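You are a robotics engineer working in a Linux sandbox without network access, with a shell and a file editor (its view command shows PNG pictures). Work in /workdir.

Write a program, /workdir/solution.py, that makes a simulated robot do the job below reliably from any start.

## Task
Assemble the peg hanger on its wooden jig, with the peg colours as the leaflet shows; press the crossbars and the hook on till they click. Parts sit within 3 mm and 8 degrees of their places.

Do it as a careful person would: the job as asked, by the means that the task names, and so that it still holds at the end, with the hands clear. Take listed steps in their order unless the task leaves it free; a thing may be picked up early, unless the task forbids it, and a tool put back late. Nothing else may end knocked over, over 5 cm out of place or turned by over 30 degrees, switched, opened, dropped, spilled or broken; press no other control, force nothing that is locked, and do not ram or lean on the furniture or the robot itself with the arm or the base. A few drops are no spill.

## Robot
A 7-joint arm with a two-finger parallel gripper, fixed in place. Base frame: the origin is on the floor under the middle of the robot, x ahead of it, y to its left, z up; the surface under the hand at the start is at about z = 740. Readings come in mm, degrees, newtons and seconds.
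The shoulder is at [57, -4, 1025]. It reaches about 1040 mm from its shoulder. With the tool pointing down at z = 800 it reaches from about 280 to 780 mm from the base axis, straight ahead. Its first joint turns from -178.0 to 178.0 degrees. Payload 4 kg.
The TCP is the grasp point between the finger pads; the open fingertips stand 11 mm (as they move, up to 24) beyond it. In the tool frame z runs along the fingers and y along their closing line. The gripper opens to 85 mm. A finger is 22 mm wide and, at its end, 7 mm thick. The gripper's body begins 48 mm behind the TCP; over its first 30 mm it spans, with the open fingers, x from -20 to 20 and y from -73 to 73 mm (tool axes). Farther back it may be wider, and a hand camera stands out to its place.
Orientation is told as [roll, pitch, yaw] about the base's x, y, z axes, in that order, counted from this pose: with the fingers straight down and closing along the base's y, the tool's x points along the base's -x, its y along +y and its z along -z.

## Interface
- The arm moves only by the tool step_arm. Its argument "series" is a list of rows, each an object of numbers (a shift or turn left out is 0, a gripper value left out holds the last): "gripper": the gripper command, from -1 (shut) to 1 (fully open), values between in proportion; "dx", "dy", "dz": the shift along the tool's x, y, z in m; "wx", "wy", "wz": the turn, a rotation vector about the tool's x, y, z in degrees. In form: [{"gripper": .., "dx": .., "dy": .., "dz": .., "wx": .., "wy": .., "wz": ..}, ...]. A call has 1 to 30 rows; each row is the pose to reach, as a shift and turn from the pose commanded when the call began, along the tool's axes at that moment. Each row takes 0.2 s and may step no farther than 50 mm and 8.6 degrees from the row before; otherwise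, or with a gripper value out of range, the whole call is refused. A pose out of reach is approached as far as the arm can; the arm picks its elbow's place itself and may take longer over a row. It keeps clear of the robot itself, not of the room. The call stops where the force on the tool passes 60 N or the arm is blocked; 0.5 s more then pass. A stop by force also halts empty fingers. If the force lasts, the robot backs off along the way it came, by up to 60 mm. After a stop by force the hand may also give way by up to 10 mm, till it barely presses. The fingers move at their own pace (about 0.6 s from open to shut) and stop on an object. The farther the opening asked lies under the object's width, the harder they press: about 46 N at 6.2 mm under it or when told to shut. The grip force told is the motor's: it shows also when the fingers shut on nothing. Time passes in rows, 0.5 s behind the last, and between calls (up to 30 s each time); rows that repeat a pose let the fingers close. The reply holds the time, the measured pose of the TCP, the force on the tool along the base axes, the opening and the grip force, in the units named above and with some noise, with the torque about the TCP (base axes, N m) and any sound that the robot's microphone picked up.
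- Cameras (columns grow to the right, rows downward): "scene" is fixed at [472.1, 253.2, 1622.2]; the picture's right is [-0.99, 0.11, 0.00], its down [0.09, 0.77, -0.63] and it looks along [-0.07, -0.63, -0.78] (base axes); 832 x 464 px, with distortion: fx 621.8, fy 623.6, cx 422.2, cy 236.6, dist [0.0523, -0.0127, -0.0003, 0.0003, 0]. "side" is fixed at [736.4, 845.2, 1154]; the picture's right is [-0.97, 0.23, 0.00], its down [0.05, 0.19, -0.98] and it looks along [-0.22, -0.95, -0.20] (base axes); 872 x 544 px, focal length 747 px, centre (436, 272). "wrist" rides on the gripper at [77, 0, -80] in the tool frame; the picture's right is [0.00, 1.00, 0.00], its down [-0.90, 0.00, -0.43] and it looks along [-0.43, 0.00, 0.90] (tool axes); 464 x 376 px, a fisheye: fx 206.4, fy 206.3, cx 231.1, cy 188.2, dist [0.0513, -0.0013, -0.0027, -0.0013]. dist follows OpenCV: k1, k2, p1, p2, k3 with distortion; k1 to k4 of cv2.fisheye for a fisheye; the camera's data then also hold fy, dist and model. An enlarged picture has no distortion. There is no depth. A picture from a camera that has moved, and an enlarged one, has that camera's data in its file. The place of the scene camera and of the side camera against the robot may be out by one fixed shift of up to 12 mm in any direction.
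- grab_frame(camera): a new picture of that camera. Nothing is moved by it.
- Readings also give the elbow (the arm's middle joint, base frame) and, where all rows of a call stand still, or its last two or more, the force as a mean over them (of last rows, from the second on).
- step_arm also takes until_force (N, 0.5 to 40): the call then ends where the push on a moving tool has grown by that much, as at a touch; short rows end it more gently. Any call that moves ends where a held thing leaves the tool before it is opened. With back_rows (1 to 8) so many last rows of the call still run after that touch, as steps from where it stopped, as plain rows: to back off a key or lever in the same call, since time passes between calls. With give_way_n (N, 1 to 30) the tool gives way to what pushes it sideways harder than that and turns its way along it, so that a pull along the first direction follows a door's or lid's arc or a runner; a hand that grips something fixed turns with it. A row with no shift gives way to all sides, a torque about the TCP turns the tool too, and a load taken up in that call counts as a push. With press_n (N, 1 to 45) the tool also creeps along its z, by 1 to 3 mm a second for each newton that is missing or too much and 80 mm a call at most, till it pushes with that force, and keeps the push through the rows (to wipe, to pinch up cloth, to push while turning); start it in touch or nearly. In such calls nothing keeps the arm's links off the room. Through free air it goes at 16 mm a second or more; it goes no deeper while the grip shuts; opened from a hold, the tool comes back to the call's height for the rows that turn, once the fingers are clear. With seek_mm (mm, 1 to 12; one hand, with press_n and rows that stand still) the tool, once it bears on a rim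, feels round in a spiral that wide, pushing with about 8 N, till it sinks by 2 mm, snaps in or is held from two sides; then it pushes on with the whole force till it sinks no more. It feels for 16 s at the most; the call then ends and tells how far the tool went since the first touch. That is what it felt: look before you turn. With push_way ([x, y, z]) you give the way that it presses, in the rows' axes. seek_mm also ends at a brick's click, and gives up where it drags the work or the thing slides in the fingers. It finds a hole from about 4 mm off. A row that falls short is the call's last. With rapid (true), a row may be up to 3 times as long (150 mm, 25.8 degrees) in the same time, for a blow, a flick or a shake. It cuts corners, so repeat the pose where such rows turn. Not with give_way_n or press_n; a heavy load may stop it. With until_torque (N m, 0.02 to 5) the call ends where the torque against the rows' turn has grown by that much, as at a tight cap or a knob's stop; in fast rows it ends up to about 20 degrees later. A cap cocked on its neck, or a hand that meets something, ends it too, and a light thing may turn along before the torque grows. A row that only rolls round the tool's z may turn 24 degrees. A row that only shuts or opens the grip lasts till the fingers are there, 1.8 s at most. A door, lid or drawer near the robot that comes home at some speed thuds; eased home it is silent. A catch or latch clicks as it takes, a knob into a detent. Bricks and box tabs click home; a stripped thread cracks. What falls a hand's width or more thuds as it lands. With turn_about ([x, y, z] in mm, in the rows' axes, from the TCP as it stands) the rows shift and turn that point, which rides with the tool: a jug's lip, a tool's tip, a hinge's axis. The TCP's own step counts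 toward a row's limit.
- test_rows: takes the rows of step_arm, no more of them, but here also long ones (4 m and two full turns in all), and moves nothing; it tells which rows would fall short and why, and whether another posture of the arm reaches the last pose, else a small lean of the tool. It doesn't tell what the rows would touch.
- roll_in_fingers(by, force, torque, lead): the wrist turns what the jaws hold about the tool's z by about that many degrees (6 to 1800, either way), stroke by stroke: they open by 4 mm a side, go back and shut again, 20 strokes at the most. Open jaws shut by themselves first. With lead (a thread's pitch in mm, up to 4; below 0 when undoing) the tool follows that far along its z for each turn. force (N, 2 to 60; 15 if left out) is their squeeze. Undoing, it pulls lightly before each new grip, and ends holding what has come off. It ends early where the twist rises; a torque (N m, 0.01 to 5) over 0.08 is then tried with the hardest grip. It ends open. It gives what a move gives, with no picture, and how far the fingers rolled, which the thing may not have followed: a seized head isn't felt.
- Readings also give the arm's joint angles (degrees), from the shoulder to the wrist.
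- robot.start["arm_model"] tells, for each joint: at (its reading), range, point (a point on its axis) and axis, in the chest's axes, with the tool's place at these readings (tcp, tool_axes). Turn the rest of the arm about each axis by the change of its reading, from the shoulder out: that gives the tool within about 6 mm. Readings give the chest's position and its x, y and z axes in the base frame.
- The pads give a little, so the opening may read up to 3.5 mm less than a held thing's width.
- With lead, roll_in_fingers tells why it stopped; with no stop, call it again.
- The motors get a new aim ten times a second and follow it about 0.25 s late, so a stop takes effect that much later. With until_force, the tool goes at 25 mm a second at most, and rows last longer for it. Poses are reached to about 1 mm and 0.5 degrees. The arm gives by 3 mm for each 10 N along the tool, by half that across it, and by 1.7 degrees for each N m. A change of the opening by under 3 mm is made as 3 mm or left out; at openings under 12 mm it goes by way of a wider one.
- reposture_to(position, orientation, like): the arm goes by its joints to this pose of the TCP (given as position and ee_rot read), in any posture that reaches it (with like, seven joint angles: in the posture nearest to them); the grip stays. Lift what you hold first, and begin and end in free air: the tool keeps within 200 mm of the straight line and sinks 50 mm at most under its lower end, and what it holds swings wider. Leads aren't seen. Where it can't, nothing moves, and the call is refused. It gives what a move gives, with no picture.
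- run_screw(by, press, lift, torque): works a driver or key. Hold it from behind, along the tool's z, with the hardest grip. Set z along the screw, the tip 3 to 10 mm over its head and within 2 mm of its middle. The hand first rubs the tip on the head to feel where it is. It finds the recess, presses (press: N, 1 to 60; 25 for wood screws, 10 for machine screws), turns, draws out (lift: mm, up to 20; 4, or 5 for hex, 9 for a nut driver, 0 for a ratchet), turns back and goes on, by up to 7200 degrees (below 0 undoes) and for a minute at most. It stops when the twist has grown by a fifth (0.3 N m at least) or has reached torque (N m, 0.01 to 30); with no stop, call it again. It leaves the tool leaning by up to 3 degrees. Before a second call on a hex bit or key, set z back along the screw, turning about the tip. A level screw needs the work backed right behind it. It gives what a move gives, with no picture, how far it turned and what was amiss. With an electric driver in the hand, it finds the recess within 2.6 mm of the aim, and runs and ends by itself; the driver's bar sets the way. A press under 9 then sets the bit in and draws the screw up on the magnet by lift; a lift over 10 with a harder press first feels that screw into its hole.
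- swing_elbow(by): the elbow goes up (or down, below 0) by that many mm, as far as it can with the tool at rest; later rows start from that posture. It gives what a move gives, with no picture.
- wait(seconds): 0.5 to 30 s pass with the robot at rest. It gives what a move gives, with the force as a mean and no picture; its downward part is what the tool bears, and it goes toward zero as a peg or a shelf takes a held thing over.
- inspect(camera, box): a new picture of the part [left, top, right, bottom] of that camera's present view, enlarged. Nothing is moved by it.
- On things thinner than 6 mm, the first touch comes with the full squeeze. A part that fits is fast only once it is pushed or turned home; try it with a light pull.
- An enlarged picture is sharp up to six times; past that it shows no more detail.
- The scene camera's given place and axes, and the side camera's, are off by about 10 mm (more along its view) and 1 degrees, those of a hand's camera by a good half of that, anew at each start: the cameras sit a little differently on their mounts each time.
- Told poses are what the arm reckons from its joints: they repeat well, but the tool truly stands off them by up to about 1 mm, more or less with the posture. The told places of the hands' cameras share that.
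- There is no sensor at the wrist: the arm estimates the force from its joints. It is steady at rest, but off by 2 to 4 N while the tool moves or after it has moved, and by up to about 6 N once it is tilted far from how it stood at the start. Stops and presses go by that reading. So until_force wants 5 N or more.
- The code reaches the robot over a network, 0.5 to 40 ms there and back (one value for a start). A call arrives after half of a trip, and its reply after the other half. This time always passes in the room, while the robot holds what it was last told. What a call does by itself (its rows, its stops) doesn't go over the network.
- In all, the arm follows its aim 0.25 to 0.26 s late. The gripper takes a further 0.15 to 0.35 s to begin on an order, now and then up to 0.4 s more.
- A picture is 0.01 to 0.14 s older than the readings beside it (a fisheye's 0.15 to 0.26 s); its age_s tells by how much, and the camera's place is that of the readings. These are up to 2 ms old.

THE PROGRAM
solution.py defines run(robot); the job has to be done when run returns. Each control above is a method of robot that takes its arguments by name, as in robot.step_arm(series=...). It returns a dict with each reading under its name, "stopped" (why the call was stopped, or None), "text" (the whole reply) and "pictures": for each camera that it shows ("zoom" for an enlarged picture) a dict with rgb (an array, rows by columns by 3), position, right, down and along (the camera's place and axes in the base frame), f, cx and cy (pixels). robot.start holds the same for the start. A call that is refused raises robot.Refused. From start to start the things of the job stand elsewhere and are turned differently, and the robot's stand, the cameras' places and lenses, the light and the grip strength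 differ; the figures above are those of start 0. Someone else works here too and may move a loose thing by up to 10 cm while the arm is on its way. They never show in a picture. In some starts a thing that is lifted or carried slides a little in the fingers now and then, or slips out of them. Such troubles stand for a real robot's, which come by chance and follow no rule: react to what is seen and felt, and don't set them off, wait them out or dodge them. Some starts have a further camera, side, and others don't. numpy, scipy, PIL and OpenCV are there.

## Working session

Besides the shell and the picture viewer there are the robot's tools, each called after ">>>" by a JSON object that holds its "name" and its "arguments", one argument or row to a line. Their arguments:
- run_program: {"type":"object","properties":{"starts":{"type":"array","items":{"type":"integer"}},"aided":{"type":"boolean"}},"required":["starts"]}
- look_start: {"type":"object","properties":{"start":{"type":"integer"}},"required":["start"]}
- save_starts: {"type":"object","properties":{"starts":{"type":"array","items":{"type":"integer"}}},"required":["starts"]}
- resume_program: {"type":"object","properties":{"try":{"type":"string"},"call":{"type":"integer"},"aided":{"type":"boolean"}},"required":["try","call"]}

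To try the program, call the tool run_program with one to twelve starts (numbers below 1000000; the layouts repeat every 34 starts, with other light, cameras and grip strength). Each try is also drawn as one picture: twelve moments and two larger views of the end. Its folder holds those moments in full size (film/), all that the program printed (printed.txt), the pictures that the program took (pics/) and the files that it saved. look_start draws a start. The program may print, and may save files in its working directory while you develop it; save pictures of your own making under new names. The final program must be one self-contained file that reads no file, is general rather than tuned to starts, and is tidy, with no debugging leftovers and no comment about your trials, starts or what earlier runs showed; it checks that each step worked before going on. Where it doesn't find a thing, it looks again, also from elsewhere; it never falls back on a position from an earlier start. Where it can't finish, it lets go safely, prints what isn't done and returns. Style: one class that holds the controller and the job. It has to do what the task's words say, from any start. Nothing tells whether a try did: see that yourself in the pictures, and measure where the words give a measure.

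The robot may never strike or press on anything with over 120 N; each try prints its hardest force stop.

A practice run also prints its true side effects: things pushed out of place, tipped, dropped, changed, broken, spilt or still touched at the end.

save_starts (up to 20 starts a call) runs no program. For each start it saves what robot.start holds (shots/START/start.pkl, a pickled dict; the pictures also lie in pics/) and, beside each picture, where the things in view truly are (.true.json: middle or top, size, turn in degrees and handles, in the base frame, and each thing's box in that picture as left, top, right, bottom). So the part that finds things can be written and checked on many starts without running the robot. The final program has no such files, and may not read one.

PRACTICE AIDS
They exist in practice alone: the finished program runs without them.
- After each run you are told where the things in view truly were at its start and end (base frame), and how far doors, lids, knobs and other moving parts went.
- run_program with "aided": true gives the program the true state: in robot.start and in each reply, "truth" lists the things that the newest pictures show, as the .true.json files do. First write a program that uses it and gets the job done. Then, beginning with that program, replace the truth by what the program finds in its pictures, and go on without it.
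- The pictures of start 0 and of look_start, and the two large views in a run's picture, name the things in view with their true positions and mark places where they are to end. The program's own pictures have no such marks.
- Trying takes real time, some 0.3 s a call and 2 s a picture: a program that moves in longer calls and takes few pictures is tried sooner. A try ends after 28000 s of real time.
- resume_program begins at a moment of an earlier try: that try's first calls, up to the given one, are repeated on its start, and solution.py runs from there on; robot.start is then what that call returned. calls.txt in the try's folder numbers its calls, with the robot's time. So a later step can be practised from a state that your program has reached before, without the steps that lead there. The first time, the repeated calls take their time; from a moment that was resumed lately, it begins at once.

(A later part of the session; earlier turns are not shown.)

```bash
cd /workdir && cat src/e_plan.py
```

```text
    # ------------------------------------------------------------------------------ planning

    def strain(self, tool, opening, obstacles, own):
        """What speaks against bringing the hand to a pose; infinite where it cannot be done."""
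        way = [tool, backed(tool, HOVER), raised(tool, 45)]
        if slant(tool[:3, 2], -Z) > 61 or not all(self.reaches(m) for m in way):
            return np.inf
        fingers = finger_boxes(opening)
        hand = np.vstack([fingers, grown(HAND_BOXES, 4)])
        if lowest(moved(tool, hand)) < 0.2 or gap(moved(tool, fingers), own, 1) < 0.5:
            return np.inf
        rooms = []
        for m in way + [backed(tool, d) for d in (4, 15, 35)] + [raised(tool, 20)]:
            rooms.append(gap(moved(m, hand), obstacles, 5))
            if rooms[-1] < 0.2:
                return np.inf
        arm, to_wall = self.posture(tool), backed(tool, HAND_LENGTH)[0, 3] - self.table[0, 0]
        elbow_toward_wall = arm.twist * max(0, 240 - to_wall)
        return (5 * (5 - min(rooms[1:])) + 0.3 * max(0, arm.span - 695) + 0.01 * elbow_toward_wall
                + 0.2 * max(0, abs(arm.roll) - 125) + 0.5 * max(0, 40 - arm.bend))

    def grips(self, thing, m, twists):
        """The grips that can be had on the thing at m, the best first."""
        kind, obstacles, grips = thing.kind, self.obstacles(thing), []
        own = moved(m, kind.boxes)
        roof = obstacles[corners(obstacles)[..., 2].min(1) > corners(own)[..., 2].max()]
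        misses = [tool for place, tool in self.failed_grips if distance(place, m) < 6]

        def lifts_off(rows):
            way_up = np.vstack([moved(pose(Z * height), rows) for height in range(8, 100, 8)])
            return gap(way_up, roof, 2) > 1.3

        if not lifts_off(own) or (len(misses) > 1 and kind.small and apply(m, kind.middle)[2] < 20):
            return []
        for site, side, tilt, (skew, lean) in itertools.product(kind.sites, (1, -1), TILTS, twists):
            slope = abs(m[2, :3] @ site.across)
            if slope > (0.35 if twists is SQUARE else 0.72) or abs(tilt) > site.most_tilt \
                    or (abs(lean) > 4 and site.width not in range(12, 17)) \
                    or (skew and not (kind.drop or (kind is HOOK and site.width != 16))):
                continue
            grip = SimpleNamespace(site=site, side=side, tilt=tilt, skew=skew, lean=lean)
            grip.opening = min(85, site.opening + 0.4 * abs(skew) - 3 * (twists is TWISTED))
            tool = gripping(kind, m, grip)
            grip.cost = (site.cost + 0.5 * abs(tilt) + abs(skew) + 2 * abs(lean) + 50 * slope
                         + self.strain(tool, grip.opening, obstacles, own))
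            if grip.cost == np.inf:
                continue
            grip.hold, fingers = held_by(tool, m, site), moved(tool, finger_boxes(site.width))
            if gap(fingers, obstacles) > -1 \
                    and lifts_off(np.vstack([fingers, moved(tool @ grip.hold, kind.boxes)])):
                grip.cost += 20 * sum(distance(tool, miss) + norm(turn_of(inv(tool) @ miss)) < 20
                                      for miss in misses)
                grips.append(grip)
        return cheapest_first(grips)

    def plans(self, thing, grips, targets):
        """For each target that can be had, the best of the grips to take the thing there."""
        obstacles = self.obstacles(thing)
        plans = []
        for target, handicap in targets:
            best = SimpleNamespace(cost=np.inf)
            for grip in grips:
                if grip.cost + handicap >= best.cost:
                    break
                cost = grip.cost + handicap + self.strain(
                    target @ inv(grip.hold), grip.site.width + RELEASE, obstacles, NO_BOXES)
                if cost < best.cost:
                    best = SimpleNamespace(**{**vars(grip), "cost": cost, "target": target})
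            plans += [best] * bool(best.cost < np.inf)
        return cheapest_first(plans)

    def stopovers(self, thing, rest, ignored=()):
        """Poses in free places of the table, each with a handicap for the lack of room."""
        kind = thing.kind
        obstacles = np.vstack([self.obstacles(thing, *ignored), grown(HANGER, 10), self.kept_free])
        low, high = self.table[0] + 40, self.table[1] - 40
        spots = []
        for x, y in itertools.product(*(np.arange(b, a, -20) for a, b in zip(low, high))):
            room = gap(boxes([block(1, 1, (0, 150))], pose((x, y, 0))), obstacles, 110)
            span = self.posture(pose((x, y, 60)) @ TOOL_DOWN).span
            risk = (110 - room) + max(0, span - 580) + 2 * max(0, *(60 - high + (x, y)))
            spots.append((0.2 * risk, x, y))
        chosen, targets = [], []
        for handicap, x, y in sorted(spots):
            if len(targets) > 36 or any(np.hypot(x - a, y - b) < 70 for a, b in chosen):
                continue
            for yaw in range(0, 360, 30):
                m = pose((x, y, 0), Z * yaw) @ rest @ pose(-kind.middle)
                m = raised(m, rest[2, 3] - apply(m, kind.points)[:, 2].min())
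                points = apply(m, kind.points)[:, :2]
                if (points > low - 30).all() and (points < high + 30).all() \
                        and gap(moved(m, kind.boxes), obstacles) > 14:
                    targets.append((m, handicap))
                    chosen.append((x, y))
        return targets

    def direct(self, thing, m, seats):
        """The ways to take the thing from m straight to a seat, without tipping it far."""
        grips = [grip for grip in self.grips(thing, m, SQUARE)
                 if thing.kind is not HOOK or grip.site.at[2] < RING[2] - RING_RADIUS]
        return [plan for plan in self.plans(thing, grips, seats)
                if slant(plan.target[:3, 2], m[:3, 2]) < (60 if thing.kind.riders else 30)]

    def detour(self, thing, grips, seats, rests):
        """A move to a free place from which the thing can go on to a seat, if any are given."""
        for number, rest in enumerate(rests):
            for plan in self.plans(thing, grips, self.stopovers(thing, rest))[:8]:
                if not seats or self.direct(thing, plan.target, seats):
                    return plan
                onward = self.grips(thing, plan.target, SQUARE)
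                if number and self.detour(thing, onward, seats, rests[:1]):
                    return plan
        return None

    def strokes(self, thing):
        """Level strokes that would shove the thing toward open table, the best first.

        Each is the first and the last place of the tip, and where the thing is likely to end.
        """
        own, obstacles = moved(thing.pose, thing.kind.boxes), self.obstacles(thing)
        middle, floor = middle_of(thing), self.floor_under(middle_of(thing))
        area = space((*middle[:2] - 250, floor + 3), (*middle[:2] + 250, floor + 3), (2, 2, 2))
        heights = corners(obstacles)[..., 2]
        walls = obstacles[(heights.max(1) > floor + 2) & (heights.min(1) < floor + 16)]
        walls = walls[[gap(moved(pose(Z * -6), own), box[None]) > -2 for box in walls]]
        table = boxes([block(*np.transpose(self.table + [[20], [-20]]), 1)])
        room = distance_transform_edt(plan_view(table, area) > plan_view(obstacles, area))
        way_out = distance_transform_edt(room < 14)

        points = np.argwhere(plan_view(own, area))[::3] @ (1j, 1)
        hits = self.random.choice(points, STROKES)
        ways = np.exp(1j * np.radians(15 * self.random.integers(24, size=STROKES)))
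        starts = hits - ways * self.random.uniform(5, 14, STROKES)
        ends = hits + ways * self.random.uniform(1, 6, STROKES) ** 2
        shifts, turns = shoved(points, plan_view(walls, area), starts, ends, 3 if self.held else 5)
        places = points.mean() + shifts
        merits = (looked_up(way_out, points.mean()) - looked_up(way_out, places)
                  + 0.2 * abs(shifts) + 0.03 * np.minimum(abs(turns), 60))
        cells = np.column_stack([starts, ends, places])
        strokes = apply(area.origin, 2 * np.dstack([cells.real, cells.imag, 0 * cells.real]))
        return [strokes[k] for k in np.argsort(-merits) if merits[k] > 1.5]

    def best_stroke(self, thing):
        """The tool's poses for the best stroke that the held peg or the shut fingers can make."""
        tip = self.grip[:3, 3] if self.held else Z * tip_reach(0)
        body = grown(self.body(self.opening if self.held else 0), 1.5)
        fixed, everything = self.obstacles(thing), self.obstacles()

        def free(poses, obstacles):
            return all(gap(moved(m, body), obstacles, 1) > 0 and self.reaches(m) for m in poses)

        turns = [pose(turn=Z * yaw) @ TOOL_DOWN @ pose(turn=lean * axis) @ pose(-tip)
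                 for lean in (0, 12, -12, 24, -24, 36, -36, 46, -46)
                 for axis in (X, Y)[:1 + (0 < abs(lean) < 30)] for yaw in (90, 0, 180)]
        dips = [-lowest(moved(m, body)) for m in turns]
        turns = [raised(m, max(0, dip - 2.8)) for m, dip in zip(turns, dips) if dip < 8]
        for first, last, place in self.strokes(thing):
            for turn in turns:
                start, end = pose(first) @ turn, pose(last) @ turn
                if free([end], fixed) and free([start], everything) \
                        and free(self.line(start, end, 5), fixed) \
                        and free(self.line(start, backed(start, REACH_IN), 10), everything):
                    return start, end, place
        return None
```

```bash
cd /workdir && cat src/a_models.py
```

```text
"""Assembles the peg hanger on its wooden jig.

The hand camera is calibrated on the jig, and every part is measured by fitting its outline to
the pictures: where it lies, how it sits in the fingers and where it has ended up.
Lengths are in mm, angles in degrees, poses are 4 x 4 matrices.
"""
import itertools
import re
from types import SimpleNamespace

import cv2
import numpy as np
from numpy.linalg import inv, norm
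from scipy.ndimage import distance_transform_edt, gaussian_filter1d
from scipy.spatial.transform import Rotation

X, Y, Z = np.eye(3)


# ---------------------------------------------------------------------------------- geometry

def pose(at=(0, 0, 0), turn=(0, 0, 0)):
    """The pose with this origin and this rotation vector."""
    m = np.eye(4)
    m[:3, :3] = cv2.Rodrigues(np.radians(np.asarray(turn, float)))[0]
    m[:3, 3] = at
    return m


def frame(at, y, z):
    """The pose with this origin and z axis, and with its y axis as near to y as can be."""
    z = unit(z)
    x = unit(np.cross(y, z))
    m = pose(at)
    m[:3, :3] = np.column_stack([x, np.cross(z, x), z])
    return m


def unit(v):
    return np.asarray(v, float) / (norm(v) + 1e-12)


def apply(m, points):
    return np.asarray(points, float) @ m[:3, :3].T + m[:3, 3]


def turn_of(m):
    return Rotation.from_matrix(m[:3, :3]).as_rotvec(degrees=True)


def nudged(m, step, pivot):
    """m shifted by step[:3] and turned by step[3:6] about the pivot."""
    return pose(pivot + step[:3], step[3:6]) @ pose(-pivot) @ m


def raised(m, height):
    return pose(Z * height) @ m


def backed(tool, distance):
    return tool @ pose(-Z * distance)


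def upright(tool):
    return spun(tool[:3, 3], unit(np.cross(tool[:3, 2], -Z)) * slant(tool[:3, 2], -Z)) @ tool


def distance(a, b):
    return norm(a[:3, 3] - b[:3, 3])


def angle(a, b, about):
    return np.degrees(np.arctan2(np.cross(a, b) @ about, a @ b))


def slant(direction, reference=Z):
    return np.degrees(np.arccos(np.clip(direction @ reference, -1, 1)))


CORNERS = np.array(list(itertools.product((-1, 1), repeat=3)), float)


def block(x, y, z, bevel=0.0):
    """A box between these limits; a single number stands for plus and minus that much."""
    limits = np.array([(-v, v) if np.isscalar(v) else sorted(v) for v in (x, y, z)], float)
    half, place = np.diff(limits)[:, 0] / 2, pose(limits.mean(1))
    points = np.vstack([CORNERS * (half - bevel * (1 - axis)) for axis in (X, Y, Z)])
    return SimpleNamespace(place=place, half=half, points=apply(place, np.unique(points, axis=0)))


def rod(start, end, radius, bevel=0.0):
    """A cylinder between two points of the xz plane."""
    start, end = np.array(start, float), np.array(end, float)
    place, reach = frame((start + end) / 2, Y, end - start), norm(end - start) / 2
    rings = {(radius, reach - bevel), (radius - bevel, reach)}
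    points = [(r * np.cos(a), r * np.sin(a), side * h) for r, h in rings for side in (-1, 1)
              for a in np.radians(np.arange(0, 360, 15))]
    return SimpleNamespace(place=place, half=np.array([radius, radius, reach]),
                           points=apply(place, points))


def boxes(solids, m=np.eye(4), grow=0.0):
    """The solids' bounding boxes at pose m, a row each: middle, half sizes and the three axes."""
    rows = []
    for solid in solids:
        place = m @ solid.place
        rows.append(np.vstack([place[:3, 3], solid.half + grow, place[:3, :3].T]))
    return np.array(rows).reshape(-1, 5, 3)


NO_BOXES = boxes([])


def moved(m, rows):
    return np.concatenate([apply(m, rows[:, :1]), rows[:, 1:2], rows[:, 2:] @ m[:3, :3].T], 1)


def corners(rows):
    return rows[:, :1] + (CORNERS * rows[:, 1:2]) @ rows[:, 2:]


def lowest(rows):
    return corners(rows)[..., 2].min()


def gap(first, second, most=25.0):
    """A lower bound of the distance between two sets of boxes; negative where they overlap."""
    spans = [np.einsum("ni,nij->nj", rows[:, 1], abs(rows[:, 2:])) for rows in (first, second)]
    apart = abs(first[:, None, 0] - second[None, :, 0]) - spans[0][:, None] - spans[1][None]
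    i, j = np.nonzero(apart.max(2) < most)
    if not len(i):
        return most
    a, b = first[i], second[j]
    crossed = np.cross(a[:, 2:, None], b[:, None, 2:]).reshape(-1, 9, 3)
    axes = np.concatenate([a[:, 2:], b[:, 2:], crossed], 1)
    length = norm(axes, axis=2)
    room = abs(np.einsum("nkj,nj->nk", axes, a[:, 0] - b[:, 0]))
    for rows in (a, b):
        room -= np.einsum("nki,ni->nk", abs(axes @ rows[:, 2:].transpose(0, 2, 1)), rows[:, 1])
    room = np.where(length > 1e-3, room / np.maximum(length, 1e-3), -np.inf)
    return min(most, room.max(1).min())


def free_share(eye, points, rows):
    """For each point, the share of the way from the eye to it that lies before the first box."""
    shares = np.ones(len(points))
    for middle, half, axes in zip(rows[:, 0], rows[:, 1], rows[:, 2:]):
        start, way = (axes @ (eye - middle))[:, None], axes @ (points - eye).T + 1e-9
        a, b = (-half[:, None] - start) / way, (half[:, None] - start) / way
        enter, leave = np.minimum(a, b).max(0), np.maximum(a, b).min(0)
        shares = np.where((enter < leave) & (enter > 0), np.minimum(shares, enter), shares)
    return shares


def grown(rows, margin):
    return rows + np.outer([0, 1, 0, 0, 0], np.full(3, margin))


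def space(low, high, step=(2.5, 2.5, 4)):
    """A block of space, cut into cells."""
    return SimpleNamespace(origin=pose(low), step=np.array(step, float),
                           size=[int(n) + 1 for n in np.subtract(high, low) / step])


def plan_view(rows, area):
    """A map of the area, 1 where the boxes cover it and 0 elsewhere."""
    covered = np.zeros(area.size[1::-1], np.uint8)
    for box in corners(rows):
        cells = np.rint(apply(inv(area.origin), box)[:, :2] / area.step[:2]).astype(np.int32)
        cv2.fillConvexPoly(covered, cv2.convexHull(cells), 1)
    return covered


def shoved(points, walls, starts, ends, radius):
    """Foresees how a flat thing slides among walls when a round tip is led along each stroke.

    Places are cells of the map of the walls, written as complex numbers, and the thing is a set
    of points. Gives its shift and its turn for each stroke, both zero where it would jam.
    """
    middle, inertia = points.mean(), points.var()
    down, right = distance_transform_edt(walls, return_indices=True)[1] - np.indices(walls.shape)
    shifts, turns, jammed = 0 * starts, 0 * starts.real, False
    for share in np.repeat(np.linspace(0, 1, 50), 3):
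        arms = np.exp(1j * turns)[:, None] * (points - middle)
        spots = middle + shifts[:, None] + arms
        away = spots - (starts + share * (ends - starts))[:, None] + 1e-6
        pushes = looked_up(right + 1j * down, spots) + away * np.maximum(radius / abs(away) - 1, 0)
        hardest = np.arange(len(starts)), abs(pushes).argmax(1)
        push = pushes[hardest] + 1e-9
        moment = (arms[hardest].conj() * push).imag
        give = 1 / (1 + (moment / abs(push)) ** 2 / inertia)
        shifts, turns = shifts + give * push, turns + give * moment / inertia
        jammed |= abs(push) > 2.3
    return shifts * ~jammed, np.degrees(turns) * ~jammed


def looked_up(image, places):
    cells = np.rint([places.imag, places.real]).astype(int)
    return image[tuple(np.clip(cells, 0, len(image) - 1))]


# ---------------------------------------------------------------------------------- the robot

TOOL_DOWN = np.diag([-1.0, 1, -1, 1])
MOUNT = frame((77, 0, -80), (-0.9029, 0, -0.4299), (-0.4299, 0, 0.9029))
HOME = pose((0, 190, 330), Z * 90) @ TOOL_DOWN
LOOKOUT = pose((400, 0, 330), Z * 180) @ TOOL_DOWN @ pose(turn=Y * 25)
UPPER_ARM, FOREARM, HAND_LENGTH = 421.0, 314.5, 309.5
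PAD_WIDTH = 22.0
TABLE_HEIGHT = 740.0
HOVER, REACH_IN, RELEASE = 70.0, 110.0, 8.0
TRIES, SETBACKS, STROKES = 10, 30, 3000
TILTS = (0, 4, -4, 10, -10, 20, -20, 32, -32, 42, -42, 48, -48, 54, -54, 60, -60)
LEANS = (0, -8, 8, -16, 16, -26, 26, -40, 40, -58, 58, -74, 74)
SQUARE = [(0, 0)]
TWISTED = [(skew, lean) for skew in (0, -15, 15, -30, 30) for lean in (0, -4, 4, -10, 10, -18, 18)]


def tip_reach(opening):
    """How far the fingertips stand beyond the TCP."""
    return np.sqrt(57.15 ** 2 - (opening / 2 - 5.5) ** 2) - 33.1


def finger_boxes(opening):
    tip, face = tip_reach(opening), opening / 2
    solids = [block(20, max(68, min(face + 46, 73)), (-82, -48))]
    for side in (-1, 1):
        for width, inner, outer, near, far in ((11, 0, 7.5, 0, 38), (8, 7.5, 14.5, 6, 40),
                                               (19.5, 0.5, 31, 38, 58), (19.5, 0.5, 46, 52, 72)):
            limits = side * (face + inner), side * min(face + outer, 73)
            solids.append(block(width, limits, (tip - far, tip - near)))
    return boxes(solids)


HAND_BOXES = boxes([block(22, 46, (-105, -80)), block(41, 41, (-250, -102)),
                    block(58, 58, (-360, -250)), block((-58, -30), 18, (-124, -80)),
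                    block((50, 107), 21, (-124, -79)), block((39, 90), 48, (-169, -139))])


# ---------------------------------------------------------------------------------- the things

def shape(name, colour, solids, on=(), off=(), rests=(), variants=(), sites=(), **traits):
    """What is known of a kind of thing.

    on and off are points that do and don't show its colour, rests the ways that it comes to lie,
    variants the poses that look alike from afar, and sites the places where it can be gripped.
    rims are points on the edges of its holes, each paired with a point inside the hole.
    entry and drop are the heights over its seat at which it enters and is let go. Fingertips
    that are straddle apart can press on it at the height of its shoulder.
    """
    points = np.vstack([solid.points for solid in solids])
    kind = SimpleNamespace(name=name, colour=colour, solids=solids, points=points,
                           boxes=boxes(solids), middle=(points.min(0) + points.max(0)) / 2,
                           on=np.array(on, float), off=np.array(off, float), sites=sites,
                           rests=[pose(turn=turn) for turn in rests or [(0, 0, 0)]],
                           variants=[np.eye(4), *variants], likes=[np.eye(4), pose(turn=Z * 180)],
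                           rims=np.zeros((0, 2, 3)), top_edges_only=False, clicks=False,
                           small=False, drop=0.0, push=0.0, riders=())
    vars(kind).update(traits)
    return kind


def site(at, across, width, depth, cost=0.0, spare=10.0, most_tilt=90):
    """A grip about a point: the closing line, and how far the pads reach down past the point."""
    return SimpleNamespace(at=np.array(at, float), across=unit(across), width=width, depth=depth,
                           cost=cost, opening=width + spare, most_tilt=most_tilt)


def gripping(kind, m, grip):
    """The tool pose for a grip on a thing at m.

    A grip is a site taken from above, on a long part square to its length, and either way round.
    The hand may be tilted about the closing line and, in a tight place, be askew or lean sideways.
    """
    site, tilt = grip.site, np.radians(max(abs(grip.tilt), 0.01))
    sign = -1 if grip.tilt < 0 else 1
    down = -Z if kind.small else m[2, 0] * m[:3, 0] - Z
    tool = frame(apply(m, site.at), m[:3, :3] @ site.across * grip.side, down)
    rise = max(0, (site.opening / 2 + 7.5) * np.sin(np.radians(abs(grip.lean))) - 0.5)
    tool = tool @ pose(-Z * rise, Z * grip.skew) @ pose(turn=X * grip.lean)
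    chord = min(site.depth / (np.sin(tilt) * np.cos(tilt)), PAD_WIDTH / np.cos(tilt))
    corner = (-sign * (chord / 2 - site.depth * np.tan(tilt)), 0, site.depth)
    return (tool @ pose(corner, Y * grip.tilt)
            @ pose((sign * PAD_WIDTH / 2, 0, -tip_reach(site.width))))


def held_by(tool, m, site):
    """The pose in the tool's frame that a thing at m takes when the pads shut on the site."""
    m = inv(tool) @ m
    at, across = apply(m, site.at), m[:3, :3] @ site.across
    across *= np.sign(across[1])
    return pose(-Y * at[1]) @ spun(at, unit(np.cross(across, Y)) * slant(across, Y)) @ m


def rested(kind, m, floor):
    """The pose nearest to m in which the thing lies on a floor of that height."""
    up = min((m[:3, :3] @ rest[2, :3] for rest in kind.rests), key=slant)
    m = spun(apply(m, kind.middle), unit(np.cross(up, Z)) * slant(up)) @ m
    return raised(m, floor - apply(m, kind.points)[:, 2].min())


def spun(about, turn):
    return pose(about, turn) @ pose(-np.array(about, float))


def grid(xs, ys, zs):
    return list(itertools.product(xs, ys, zs))


BAR_PLACES = (75, 0, -75)
PEG_PLACES = (-68, -33, 33, 68)
CRADLE_FLOOR, SPINE_HEIGHT, BAR_HEIGHT, PEG_SHANK = 70.0, 10.0, 8.0, 57.0
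BAR_REACH, POST = 85.0, 50.0
PAST_UPRIGHT = spun(X * -BAR_REACH, Y * -66) @ spun(Z * BAR_HEIGHT / 2, Y * 180)

JIG = shape(
    "jig", "wood",
    [block(125.8, 60, (8, 8.1))]
    + [block((x - 7.9, x + 7.9), (y - 4.9, y + 4.9), (8, 80), 0.5)
       for x in BAR_PLACES for y in (-50.5, 50.5)]
    + [block((side * 98.6, side * 119.2), 12.4, (8, 77.8)) for side in (-1, 1)],
    on=grid(range(-115, 116, 46), (-52, 0, 52), [8]),
    off=grid(range(-115, 116, 46), (-72, 72), [8]) + grid((-140, 140), (-45, 0, 45), [8]))
JIG_BOXES = np.vstack([JIG.boxes[1:7], boxes(
    [block(126, 60, (0, 8)), block(11.5, 83, (0, 4.5))]
    + [block((side * 98.5, side * 119.3), 12.5, (8, CRADLE_FLOOR)) for side in (-1, 1)]
    + [block((side * 98.5, side * 119.3), (edge * 8.3, edge * 12.5), (8, 78))
       for side in (-1, 1) for edge in (-1, 1)])])

TABLE, HANGER = boxes([block(900, 900, (-50, 0))]), boxes([block(125, 90, (0, 100))])

SOCKETS = grid((-60, -20, 20, 60), (-40, 0, 40), [6])
RACK = shape(
    "rack", "pegs", [block((x - 8, x + 8), (y - 6, y + 6), (63, 72), 0.6) for x, y, _ in SOCKETS],
    on=[(x, y, 70) for x, y, _ in SOCKETS], off=grid((-40, 0, 40), (-20, 20), [70]))
RACK_BOXES = boxes([block(80, (-100, 60), (0, 6)), block(2.2, (-86.2, -81.8), (6, 18))]
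                   + [block((x - 9, x + 9), (y - 8, y + 8), (6, 31)) for x, y, _ in SOCKETS])

LEAFLET = shape(
    "leaflet", "white", [block(210, (-0.1, 0), (0, 305))],
    on=grid(np.linspace(-205, 205, 15), [0], [4.6]),
    off=grid(range(-200, 201, 50), [7], [0.6]) + grid((-216, -221, 216, 221), [0], [4.6]),
    rests=[(30, 0, 0)], middle=np.zeros(3))
PANEL_MIDDLE, PANEL_SCALE = np.array([-101, 0, 45]), 0.41

SPINE = shape(
    "spine", "teal",
    [block(115, 8, (0, SPINE_HEIGHT), 0.3), rod((0, 0, 17), (0, 0, 29), 2, 0.6)]
    + [block((x - 3, x + 3), 5, (9, 17.5), 0.6) for x in BAR_PLACES],
    on=grid(np.linspace(-110, 110, 12), [0], [8]),
    off=grid(range(-100, 101, 50), (-16, 16), [8]) + grid((-123, 123), (-3, 0, 3), [8]),
    rests=[(0, 0, 0), (90, 0, 0), (-90, 0, 0)],
    top_edges_only=True, entry=8.0,
    variants=[spun((0, 0, 7), X * roll) for roll in (90, -90)],
    sites=[site((x, 0, 5), Y, 16, 3, abs(x) / 8) for x in (0, -25, 25, -45, 45, -75, 75)]
    + [site((x, 0, 5), Z, SPINE_HEIGHT, 3, abs(x) / 8) for x in (-25, 25, -50, 50, -100, 100)])

CROSSBAR = shape(
    "crossbar", "white", [block(85, 9.5, (0, BAR_HEIGHT))],
    on=grid((-80, 80, -56, 56, -46, 46, -21, 21, -12, 12), [0], [7]),
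    off=grid(range(-70, 71, 35), (-16, 16), [7]) + grid((-92, 92, *PEG_PLACES), [0], [7]),
    rims=np.array([[(x + side * (half - inset), y, BAR_HEIGHT) for inset in (0, 1)]
                   for x, half in [(0, 6), *zip(PEG_PLACES, [4.6] * 4)]
                   for side in (-1, 1) for y in np.linspace(-3, 3, 6)]),
    rests=[(0, 0, 0), (90, 0, 0), (-90, 0, 0)],
    variants=[spun(Z * 4, X * roll) for roll in (30, -30, 90)],
    top_edges_only=True, entry=19.0, clicks=True, push=28.0, straddle=18.0, shoulder=BAR_HEIGHT,
    sites=[site((x, 0, 4), Y, 19, 2, abs(x) / 2) for x in (0, -20, 20, -50, 50, -74, 74, -82, 82)]
    + [site((x, 0, 4), Z, BAR_HEIGHT, 2, abs(x) / 2) for x in (0, -50, 50, -80, 80)])


def peg_shape(colour):
    shank = block(5.2, 4, (0, PEG_SHANK + 1))
    shank.points = np.array(grid((-5.2, 5.2), (-4, 4), (6, PEG_SHANK + 1))
                            + grid((-3.1, 3.1), (-4, 4), [0]))
    return shape(
        colour + " peg", colour, [block(8, 6, (PEG_SHANK, 66), 0.7), shank],
        on=grid([0], [0], (62, 30, 54, 46, 20, 10, 38)),
        off=grid((-14, 14), [0], [62]) + grid([0], (-13, 13), [62]) + [Z * 73, Z * -6],
        rests=[(0, 0, 0), (-88, 0, 0), (0, 87, 0), (88, 0, 0), (0, -87, 0)], small=True,
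        entry=PEG_SHANK, drop=20.0, straddle=0.0, shoulder=66.0,
        variants=[spun((0, 0, 33), Z * turn) for turn in (90, 45, -45)]
        + [spun((0, 0, 33), 180 * unit(axis)) for axis in (X, X + Y)],
        sites=[site(Z * 61.5, Y, 12, 14.5, 0, 9, 20), site(Z * 61.5, X, 16, 14.5, 10, 9, 20),
               site(Z * 61.5, Y, 12, 6.5, 22, 9), site(Z * 61.5, X, 16, 4.5, 24, 9),
               site(Z * 61.5, Y, 12, 2.5, 35, 9, 20), site(Z * 33, Z, 66, 3, 60, 10, 10)]
        + [site(Z * z, across, width, 3, 40, 12, 32) for z in (12, 26, 40)
           for across, width in ((Y, 8), (X, 10.4))])


RING, RING_RADIUS, WIRE_RADIUS = Z * 51.5, 18.0, 3.0


def ring_ray(degrees):
    return X * np.sin(np.radians(degrees)) + Z * np.cos(np.radians(degrees))


WIRE = [Z * 17, Z * 27] + [RING + RING_RADIUS * ring_ray(a) for a in np.linspace(-115, 110, 8)]
HOOK = shape(
    "hook", "teal",
    [rod((0, 0, 0), (0, 0, 18), 8, 0.3)]
    + [rod(a, b, WIRE_RADIUS) for a, b in zip(WIRE, WIRE[1:])],
    on=[Z * 9, WIRE[5], Z * 3, Z * 15, (WIRE[1] + WIRE[2]) / 2] + WIRE[1:],
    off=[RING, RING + 8 * Z, RING - 8 * X, Z * -7, Z * 80, (13, 0, 29), (-14, 0, 23)],
    rests=[(0, 0, 0), (95, 0, 0), (-95, 0, 0)], likes=[np.eye(4)], entry=11.0, clicks=True,
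    small=True, push=48.0,
    sites=[site(Z * 10, X, 16, 6), site(Z * 17, X, 16, 7, 2), site(Z * 24, Y, 6, 4.5, 0, 16)]
    + [site((0, y, 10), X, 16, 3, 25 + 12 * abs(y), 8, 10) for y in (0, -1.5, 1.5)]
    + [site(RING + 15.6 * ring_ray(a), ring_ray(a), 11, depth, 50 - 4 * depth, 8, 32)
       for a in range(-75, 76, 15) for depth in (2.6, 3.4, 4.2)]
    + [site(RING + aside * ring_ray(a - 90), ring_ray(a), 41, 4, 70, 11, 4)
       for a in (65, 80, 95, 110) for aside in (-9, -5, 0, 5, 9)])
PEGS = {colour: peg_shape(colour) for colour in ("red", "yellow", "blue")}
PARTS = {kind.name: (kind, count) for kind, count
         in [(CROSSBAR, 3), (SPINE, 1), (HOOK, 1)] + [(peg, 4) for peg in PEGS.values()]}


def hanger_shape(spine, riders):
    """The spine with the parts that ride on it; pegs slide up when it is set on the table."""
    kind = SimpleNamespace(**vars(SPINE))
    kind.riders, kind.likes, kind.variants = riders, [np.eye(4)], [np.eye(4)]
    kind.rests, kind.sites = SPINE.rests[:1], [site((x, 0, 5), Y, 16, 3) for x in (-37.5, 37.5)]
    kind.on = np.array(grid((-108, 108, -95, 95, -52, 52, -38, 38, -24, 24), [0], [8]), float)
    kind.off = np.array(grid((-100, -38, 38, 100), (-16, 16), [8]) + grid((-123, 123), [0], [8]))
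    for rider in riders:
        m = inv(spine.pose) @ rider.pose
        if rider.kind.drop:
            kind.boxes = np.vstack([kind.boxes, boxes([block(12, 10, (0, 66 - m[2, 3]))], m)])
        else:
            kind.boxes = np.vstack([kind.boxes, moved(m, rider.kind.boxes)])
            kind.points = np.vstack([kind.points, apply(m, rider.kind.points)])
    return kind


# How far a pose may be off, in shifts and turns, for a thing that lies flat and for any other.
RESTING, LOOSE, ROUGH = (4, 4, 0.05, 0.1, 0.1, 5), (3, 3, 2, 5, 5, 5), (10, 10, 8, 0.01, 0.01, 3)
SEATED, IN_JIG = (0.5, 0.5, 3, 1, 1, 3), (1.5, 1.5, 0.05, 0.1, 0.1, 0.6)
IN_FINGERS, SLID = (0.7, 0.5, 2, 0.5, 0.8, 0.7), (4, 0.5, 4, 2, 8, 2)
GAUGED, STANDING = (0.7, 0.5, 0.03, 0.3, 0.3, 0.7), (1, 1, 0.05, 1, 1, 3)


def new_thing(kind, m, spread):
    return SimpleNamespace(kind=kind, pose=m, spread=spread, seated=False)


def new_step(kind, seat, on):
    return SimpleNamespace(kind=kind, seat=seat, on=on, thing=None, tries=0)


def cheapest_first(options):
    return sorted(options, key=lambda option: option.cost)


def middle_of(thing):
    return apply(thing.pose, thing.kind.middle)


def room_to_hanger(thing):
    return gap(moved(thing.pose, thing.kind.boxes), HANGER)


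def white_balance(rgb):
    """The gains that take out colour cast and dimness, if the brightest thing in view is white."""
    pixels = rgb.reshape(-1, 3)
    pixels = pixels[pixels.max(1) < 250]
    level = pixels.min(1)
    white = np.median(pixels[level >= np.percentile(level, 92)], axis=0)
    tint, gain = white.mean() / white, 195 / white.mean()
    return np.float32(np.clip(tint, 0.8, 1.25) * np.clip(gain, 0.9, 2))


def colour_map(rgb, colour):
    """How much each pixel looks like that colour, from 0 to 1."""
    if colour == "pegs":
        return np.max([colour_map(rgb, name) for name in PEGS], axis=0)
    r, g, b = cv2.split(cv2.GaussianBlur(rgb, (0, 0), 0.7))
    top = np.maximum(np.maximum(r, g), b) + 12
    if colour in ("white", "grey"):
        low = np.minimum(np.minimum(r, g), b)
        level = low / max(np.percentile(low, 99), 150)
        return np.clip((level - 0.35) / (0.45 if colour == "white" else 0.15), 0, 1)
    if colour == "wood":
        return np.clip((g - b - abs(r + b - 2 * g) / 2 - 8) / 20, 0, 1)
    lead, low, high = {
        "teal": (np.minimum(g, b) - r - abs(g - b), 0.12, 0.36),
        "red": (r - np.maximum(g, b) - 1.5 * abs(g - b), 0.08, 0.26),
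        "yellow": (g - b - 1.3 * abs(r - g), 0.04, 0.18),
        "blue": (b - np.maximum(r, g), 0.08, 0.26),
        "brown": (r - b, 0.10, 0.22)}[colour]
    return np.clip((lead / top - low) / (high - low), 0, 1)


class Trouble(Exception):
    """A step did not go as planned."""
```

```bash
cd /workdir && cat src/b_move.py && cat dev/build.py dev/m_full.py && ls && ls runs 2>/dev/null | tail -30
```

```text
class Assembler:
    """The controller of the arm, and the job that it does.

    Poses are kept in the jig's frame: its origin is on the table under the middle of the jig,
    x runs to the left along the spine and y toward the robot.
    """

    def __init__(self, robot):
        self.robot, self.mount, self.balance = robot, MOUNT, np.ones(3, np.float32)
        self.origin = pose(Z * TABLE_HEIGHT)
        joints = robot.start["arm_model"]["point"]
        self.shoulder = np.add(robot.start["chest position"], (*joints[0][:2], joints[1][2]))
        self.fixtures, self.things, self.steps, self.failed_grips = {}, [], [], []
        self.table = self.leaflet = self.rack = self.hanger = self.held = self.grip = None
        self.clicked = self.parked = False
        self.held_width, self.idle_push, self.kept_free = 0.0, 0.0, NO_BOXES
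        self.random = np.random.default_rng(0)
        self.note(robot.start)
        self.aim = self.tool

    # ------------------------------------------------------------------------------ moving

    def note(self, reply):
        """Takes over the readings of a reply."""
        tool = pose(reply["position"])
        tool[:3, :3] = Rotation.from_euler("xyz", reply["ee_rot"], degrees=True).as_matrix()
        self.tool = inv(self.origin) @ tool @ TOOL_DOWN
        self.joints, self.opening = reply["joint angles"], reply["opening"]
        self.push = reply["wrist_force"][2]
        for sound in re.findall("snap|click|pop", str(reply.get("heard"))):
            self.clicked = sound != "pop"
        return reply["stopped"]

    def drive(self, poses, opening=None, **options):
        """Leads the tool through the poses; tells why it was stopped, if it was.

        Rows count from the pose last commanded, which is kept track of as the aim.
        """
        for first in range(0, len(poses), 24):
            rows = []
            for m in poses[first:first + 24]:
                local = inv(self.aim) @ m
                values = [*local[:3, 3] / 1000, *turn_of(local)]
                rows.append(dict(zip(("dx", "dy", "dz", "wx", "wy", "wz"), map(float, values))))
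                if opening is not None:
                    rows[-1]["gripper"] = float(np.clip(opening / 42.5 - 1, -1, 1))
            stopped, self.aim = self.note(self.robot.step_arm(series=rows, **options)), m
            if stopped or distance(self.tool, m) > 45:
                self.aim = self.tool
                return stopped or "out of reach"
        return None

    def move(self, poses, opening=None):
        """Moves through free air and learns from where the arm comes to rest.

        A large error is a lasting offset of the aim, a small one mostly the joints' friction.
        """
        stopped = self.drive(poses + poses[-1:] * 2, opening)
        if stopped:
            raise Trouble(f"the arm was stopped on its way ({stopped})")
        error = np.append(self.tool[:3, 3] - self.aim[:3, 3], turn_of(self.tool @ inv(self.aim)))
        gains = np.clip(abs(error) / (1.6, 1.6, 1.6, 1, 1, 1), 0.35, 1)
        self.aim, self.idle_push = nudged(self.aim, gains * error, self.aim[:3, 3]), self.push

    def posture(self, tool):
        """The arm at a tool pose, elbow up: its bearing and span, and the wrist's three joints."""
        tool = self.origin @ tool
        line = tool[:3, 3] - tool[:3, 2] * HAND_LENGTH - self.shoulder
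        span = norm(line)
        along = (UPPER_ARM ** 2 - FOREARM ** 2 + span ** 2) / (2 * span)
        up = unit(Z * span ** 2 - line * line[2]) * np.sqrt(max(UPPER_ARM ** 2 - along ** 2, 0))
        forearm = unit(line * (1 - along / span) - up)
        wrist_axis, elbow_axis = unit(np.cross(forearm, tool[:3, 2])), unit(np.cross(Z, line))
        x, y = forearm @ tool[:3, :2]
        return SimpleNamespace(bearing=np.degrees(np.arctan2(line[1], line[0])), span=span,
                               twist=slant(wrist_axis, elbow_axis),
                               bend=slant(forearm, tool[:3, 2]), roll=np.degrees(np.arctan2(y, x)))

    def reaches(self, tool):
        arm = self.posture(tool)
        return arm.span < 727 and arm.twist < 100 and 27 < arm.bend < 112 and abs(arm.roll) < 165

    def drawn_in(self, tool):
        """The tool pose, shifted toward the robot as far as the arm needs."""
        inward = unit((apply(inv(self.origin), self.shoulder) - tool[:3, 3]) * (1, 1, 0))
        while self.posture(tool).span > 720 and norm((self.origin @ tool)[:2, 3]) > 350:
            tool = pose(inward * 10) @ tool
        return tool

    def line(self, start, end, stride=42.0):
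        """Poses from start to end, turning the way round that the last joint allows."""
        leans = [unit(np.cross(-Z, m[:3, 2])) * slant(m[:3, 2], -Z) for m in (start, end)]
        yaws = [angle(Y, (pose(turn=-lean) @ m)[:3, 1], Z) for lean, m in zip(leans, (start, end))]
        arms = [self.posture(m) for m in (start, end)]
        turn = yaws[1] - yaws[0]
        allowed = arms[1].roll + arms[1].bearing - arms[0].roll - arms[0].bearing
        if norm(turn_of(inv(start) @ end)) < 10:
            allowed = 0
        turn += 360 * round((allowed - turn) / 360)
        count = max(distance(start, end) / stride,
                    (abs(turn) + norm(leans[1] - leans[0])) / min(7.0, stride / 3))
        return [pose(start[:3, 3] * (1 - t) + end[:3, 3] * t, leans[0] * (1 - t) + leans[1] * t)
                @ pose(turn=Z * (yaws[0] + turn * t)) @ TOOL_DOWN
                for t in np.linspace(0, 1, int(count) + 2)[1:]]

    def obstacles(self, *but):
        things = [moved(thing.pose, thing.kind.boxes) for thing in self.things
                  if not any(thing is other for other in (self.held, *but))]
        return np.vstack([NO_BOXES, *self.fixtures.values(), *things])

    def body(self, opening):
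        """The hand with what it holds, as boxes in the tool's frame."""
        held = moved(self.grip, self.held.kind.boxes) if self.held else NO_BOXES
        return np.vstack([HAND_BOXES, finger_boxes(opening), held])

    def travel(self, target, opening=None):
        """Takes the hand up, over everything and down to a pose in free air."""
        body, obstacles = self.body(max(self.opening, opening or 0)), self.obstacles()
        headroom = 15 + max([95] + [apply(thing.pose, thing.kind.points)[:, 2].max()
                                    for thing in self.things if thing is not self.held])

        def aloft(tool, shift=(0, 0, 0)):
            rise = max(0, headroom - lowest(moved(tool, body)))
            return self.drawn_in(pose(shift) @ raised(tool, rise))

        def path(stops, stride):
            return [m for a, b in zip([self.aim] + stops, stops) if not np.allclose(a, b)
                    for m in self.line(a, b, stride)]

        def room(poses):
            return min([12] + [gap(moved(m, body), obstacles) for m in poses])

        def merit(stops):
            poses = path(stops, 18)
            return min(enough, room(poses)) - 4 * any(self.posture(m).bend < 25 for m in poses)

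        if distance(self.aim, target) < 3 and norm(turn_of(inv(self.aim) @ target)) < 3:
            return self.move([target], opening)
        if gap(moved(target, self.body(opening or self.opening)), obstacles) < -2:
            raise Trouble("no room for the hand")
        if self.awkward() and distance(self.aim, HOME) > 10:
            self.move(path([aloft(self.aim), pose(HOME[:3, 3] - self.aim[:3, 3]) @ self.aim], 42))
            self.straighten(HOME)
        up, over = aloft(self.aim), aloft(target)
        routes = [[up, over, target]] + [
            [up, aloft(upright(up), shift), aloft(upright(over), shift), over, target]
            for shift in ((0, 0, 0), (0, 0, 40), (0, 70, 20), (0, 150, 50), (80, 150, 50))]
        enough = room([self.aim, target]) - 1
        route = max(routes, key=merit)
        if room(path(route, 18)) < min(enough, 1):
            raise Trouble("no free way for the hand")
        self.move(path(route, 42) + [target], opening)
        if distance(self.tool, target) > 2:
            self.settle(target)

    def settle(self, target, tolerance=2.0):
        """Moves straight to a pose nearby, and again if the error is beyond the tolerance."""
        for _ in range(3):
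            self.move(self.line(self.aim, target, 20))
            if distance(self.tool, target) + norm(turn_of(inv(self.tool) @ target)) < tolerance:
                return
        if distance(self.tool, target) > max(2.5, tolerance):
            raise Trouble("the arm does not reach its aim")

    def feel(self, *legs):
        """Moves slowly along legs, each a pose and a stride; tells whether something was met."""
        poses = [self.aim]
        for target, stride in legs:
            poses += self.line(poses[-1], target, stride)
        stopped = self.drive(poses[1:] + [target] * 2, until_force=8)
        return bool(stopped) or distance(self.tool, target) > 2.2

    def set_fingers(self, opening):
        self.drive([self.aim] * 3, opening)

    def awkward(self):
        """Whether the elbow has swung far aside or the wrist has flipped over."""
        return (abs(self.joints[2]) > 60 or min(self.joints[1], self.joints[5]) < 0
                or abs(self.joints[6] - self.posture(self.tool).roll) > 70)

    def straighten(self, target):
        """Goes to a pose in free air by the joints, into the plain posture."""
        arm, goal = self.posture(target), self.origin @ target @ TOOL_DOWN
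        self.note(self.robot.reposture_to(
            position=goal[:3, 3].tolist(),
            orientation=Rotation.from_matrix(goal[:3, :3]).as_euler("xyz", degrees=True).tolist(),
            like=[float(v) for v in (arm.bearing, 25, 0, 70, 0, arm.bend, arm.roll)]))
        self.aim = self.tool
import sys,glob
src=''.join(open(f).read() for f in sorted(glob.glob('src/*.py')))
mode=sys.argv[1] if len(sys.argv)>1 else 'dev'
if mode!='final':
    src+=open('dev/debug.py').read()
    src+=open(sys.argv[2]).read() if len(sys.argv)>2 else 'def MAIN(job): job.run()\n'
compile(src,'solution.py','exec'); open('solution.py','w').write(src); print(len(src.split('\n')),'lines')
import ast,builtins,re
tree=ast.parse(src); names=set(dir(builtins))
for n in ast.walk(tree):
    if isinstance(n,ast.Name) and isinstance(n.ctx,ast.Store): names.add(n.id)
    elif isinstance(n,(ast.FunctionDef,ast.ClassDef)): names.add(n.name)
    elif isinstance(n,ast.arg): names.add(n.arg)
    elif isinstance(n,ast.alias): names.add((n.asname or n.name).split('.')[0])
    elif isinstance(n,ast.ExceptHandler): names.add(n.name)
print('unknown names',{n.id for n in ast.walk(tree) if isinstance(n,ast.Name)}-names)
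attrs={n.attr for n in ast.walk(tree) if isinstance(n,ast.Attribute) and isinstance(n.value,ast.Name) and n.value.id=='self'}
have={n.attr for n in ast.walk(tree) if isinstance(n,ast.Attribute) and isinstance(n.ctx,ast.Store)}|names
print('unknown attrs',attrs-have)
def MAIN(job):
    global SETBACKS
    SETBACKS=16
    job.run()
dev
pics
runs
shots
solution.py
src
start0
v
076_start421
076_start422
076_start423
076_start424
077_start485
077_start486
077_start487
077_start488
077_start489
077_start490
077_start491
077_start492
077_start493
077_start494
077_start495
077_start496
078_start485
079_start497
079_start498
079_start499
079_start500
079_start501
079_start502
079_start503
079_start504
079_start505
079_start506
079_start507
079_start508
080_start504
```

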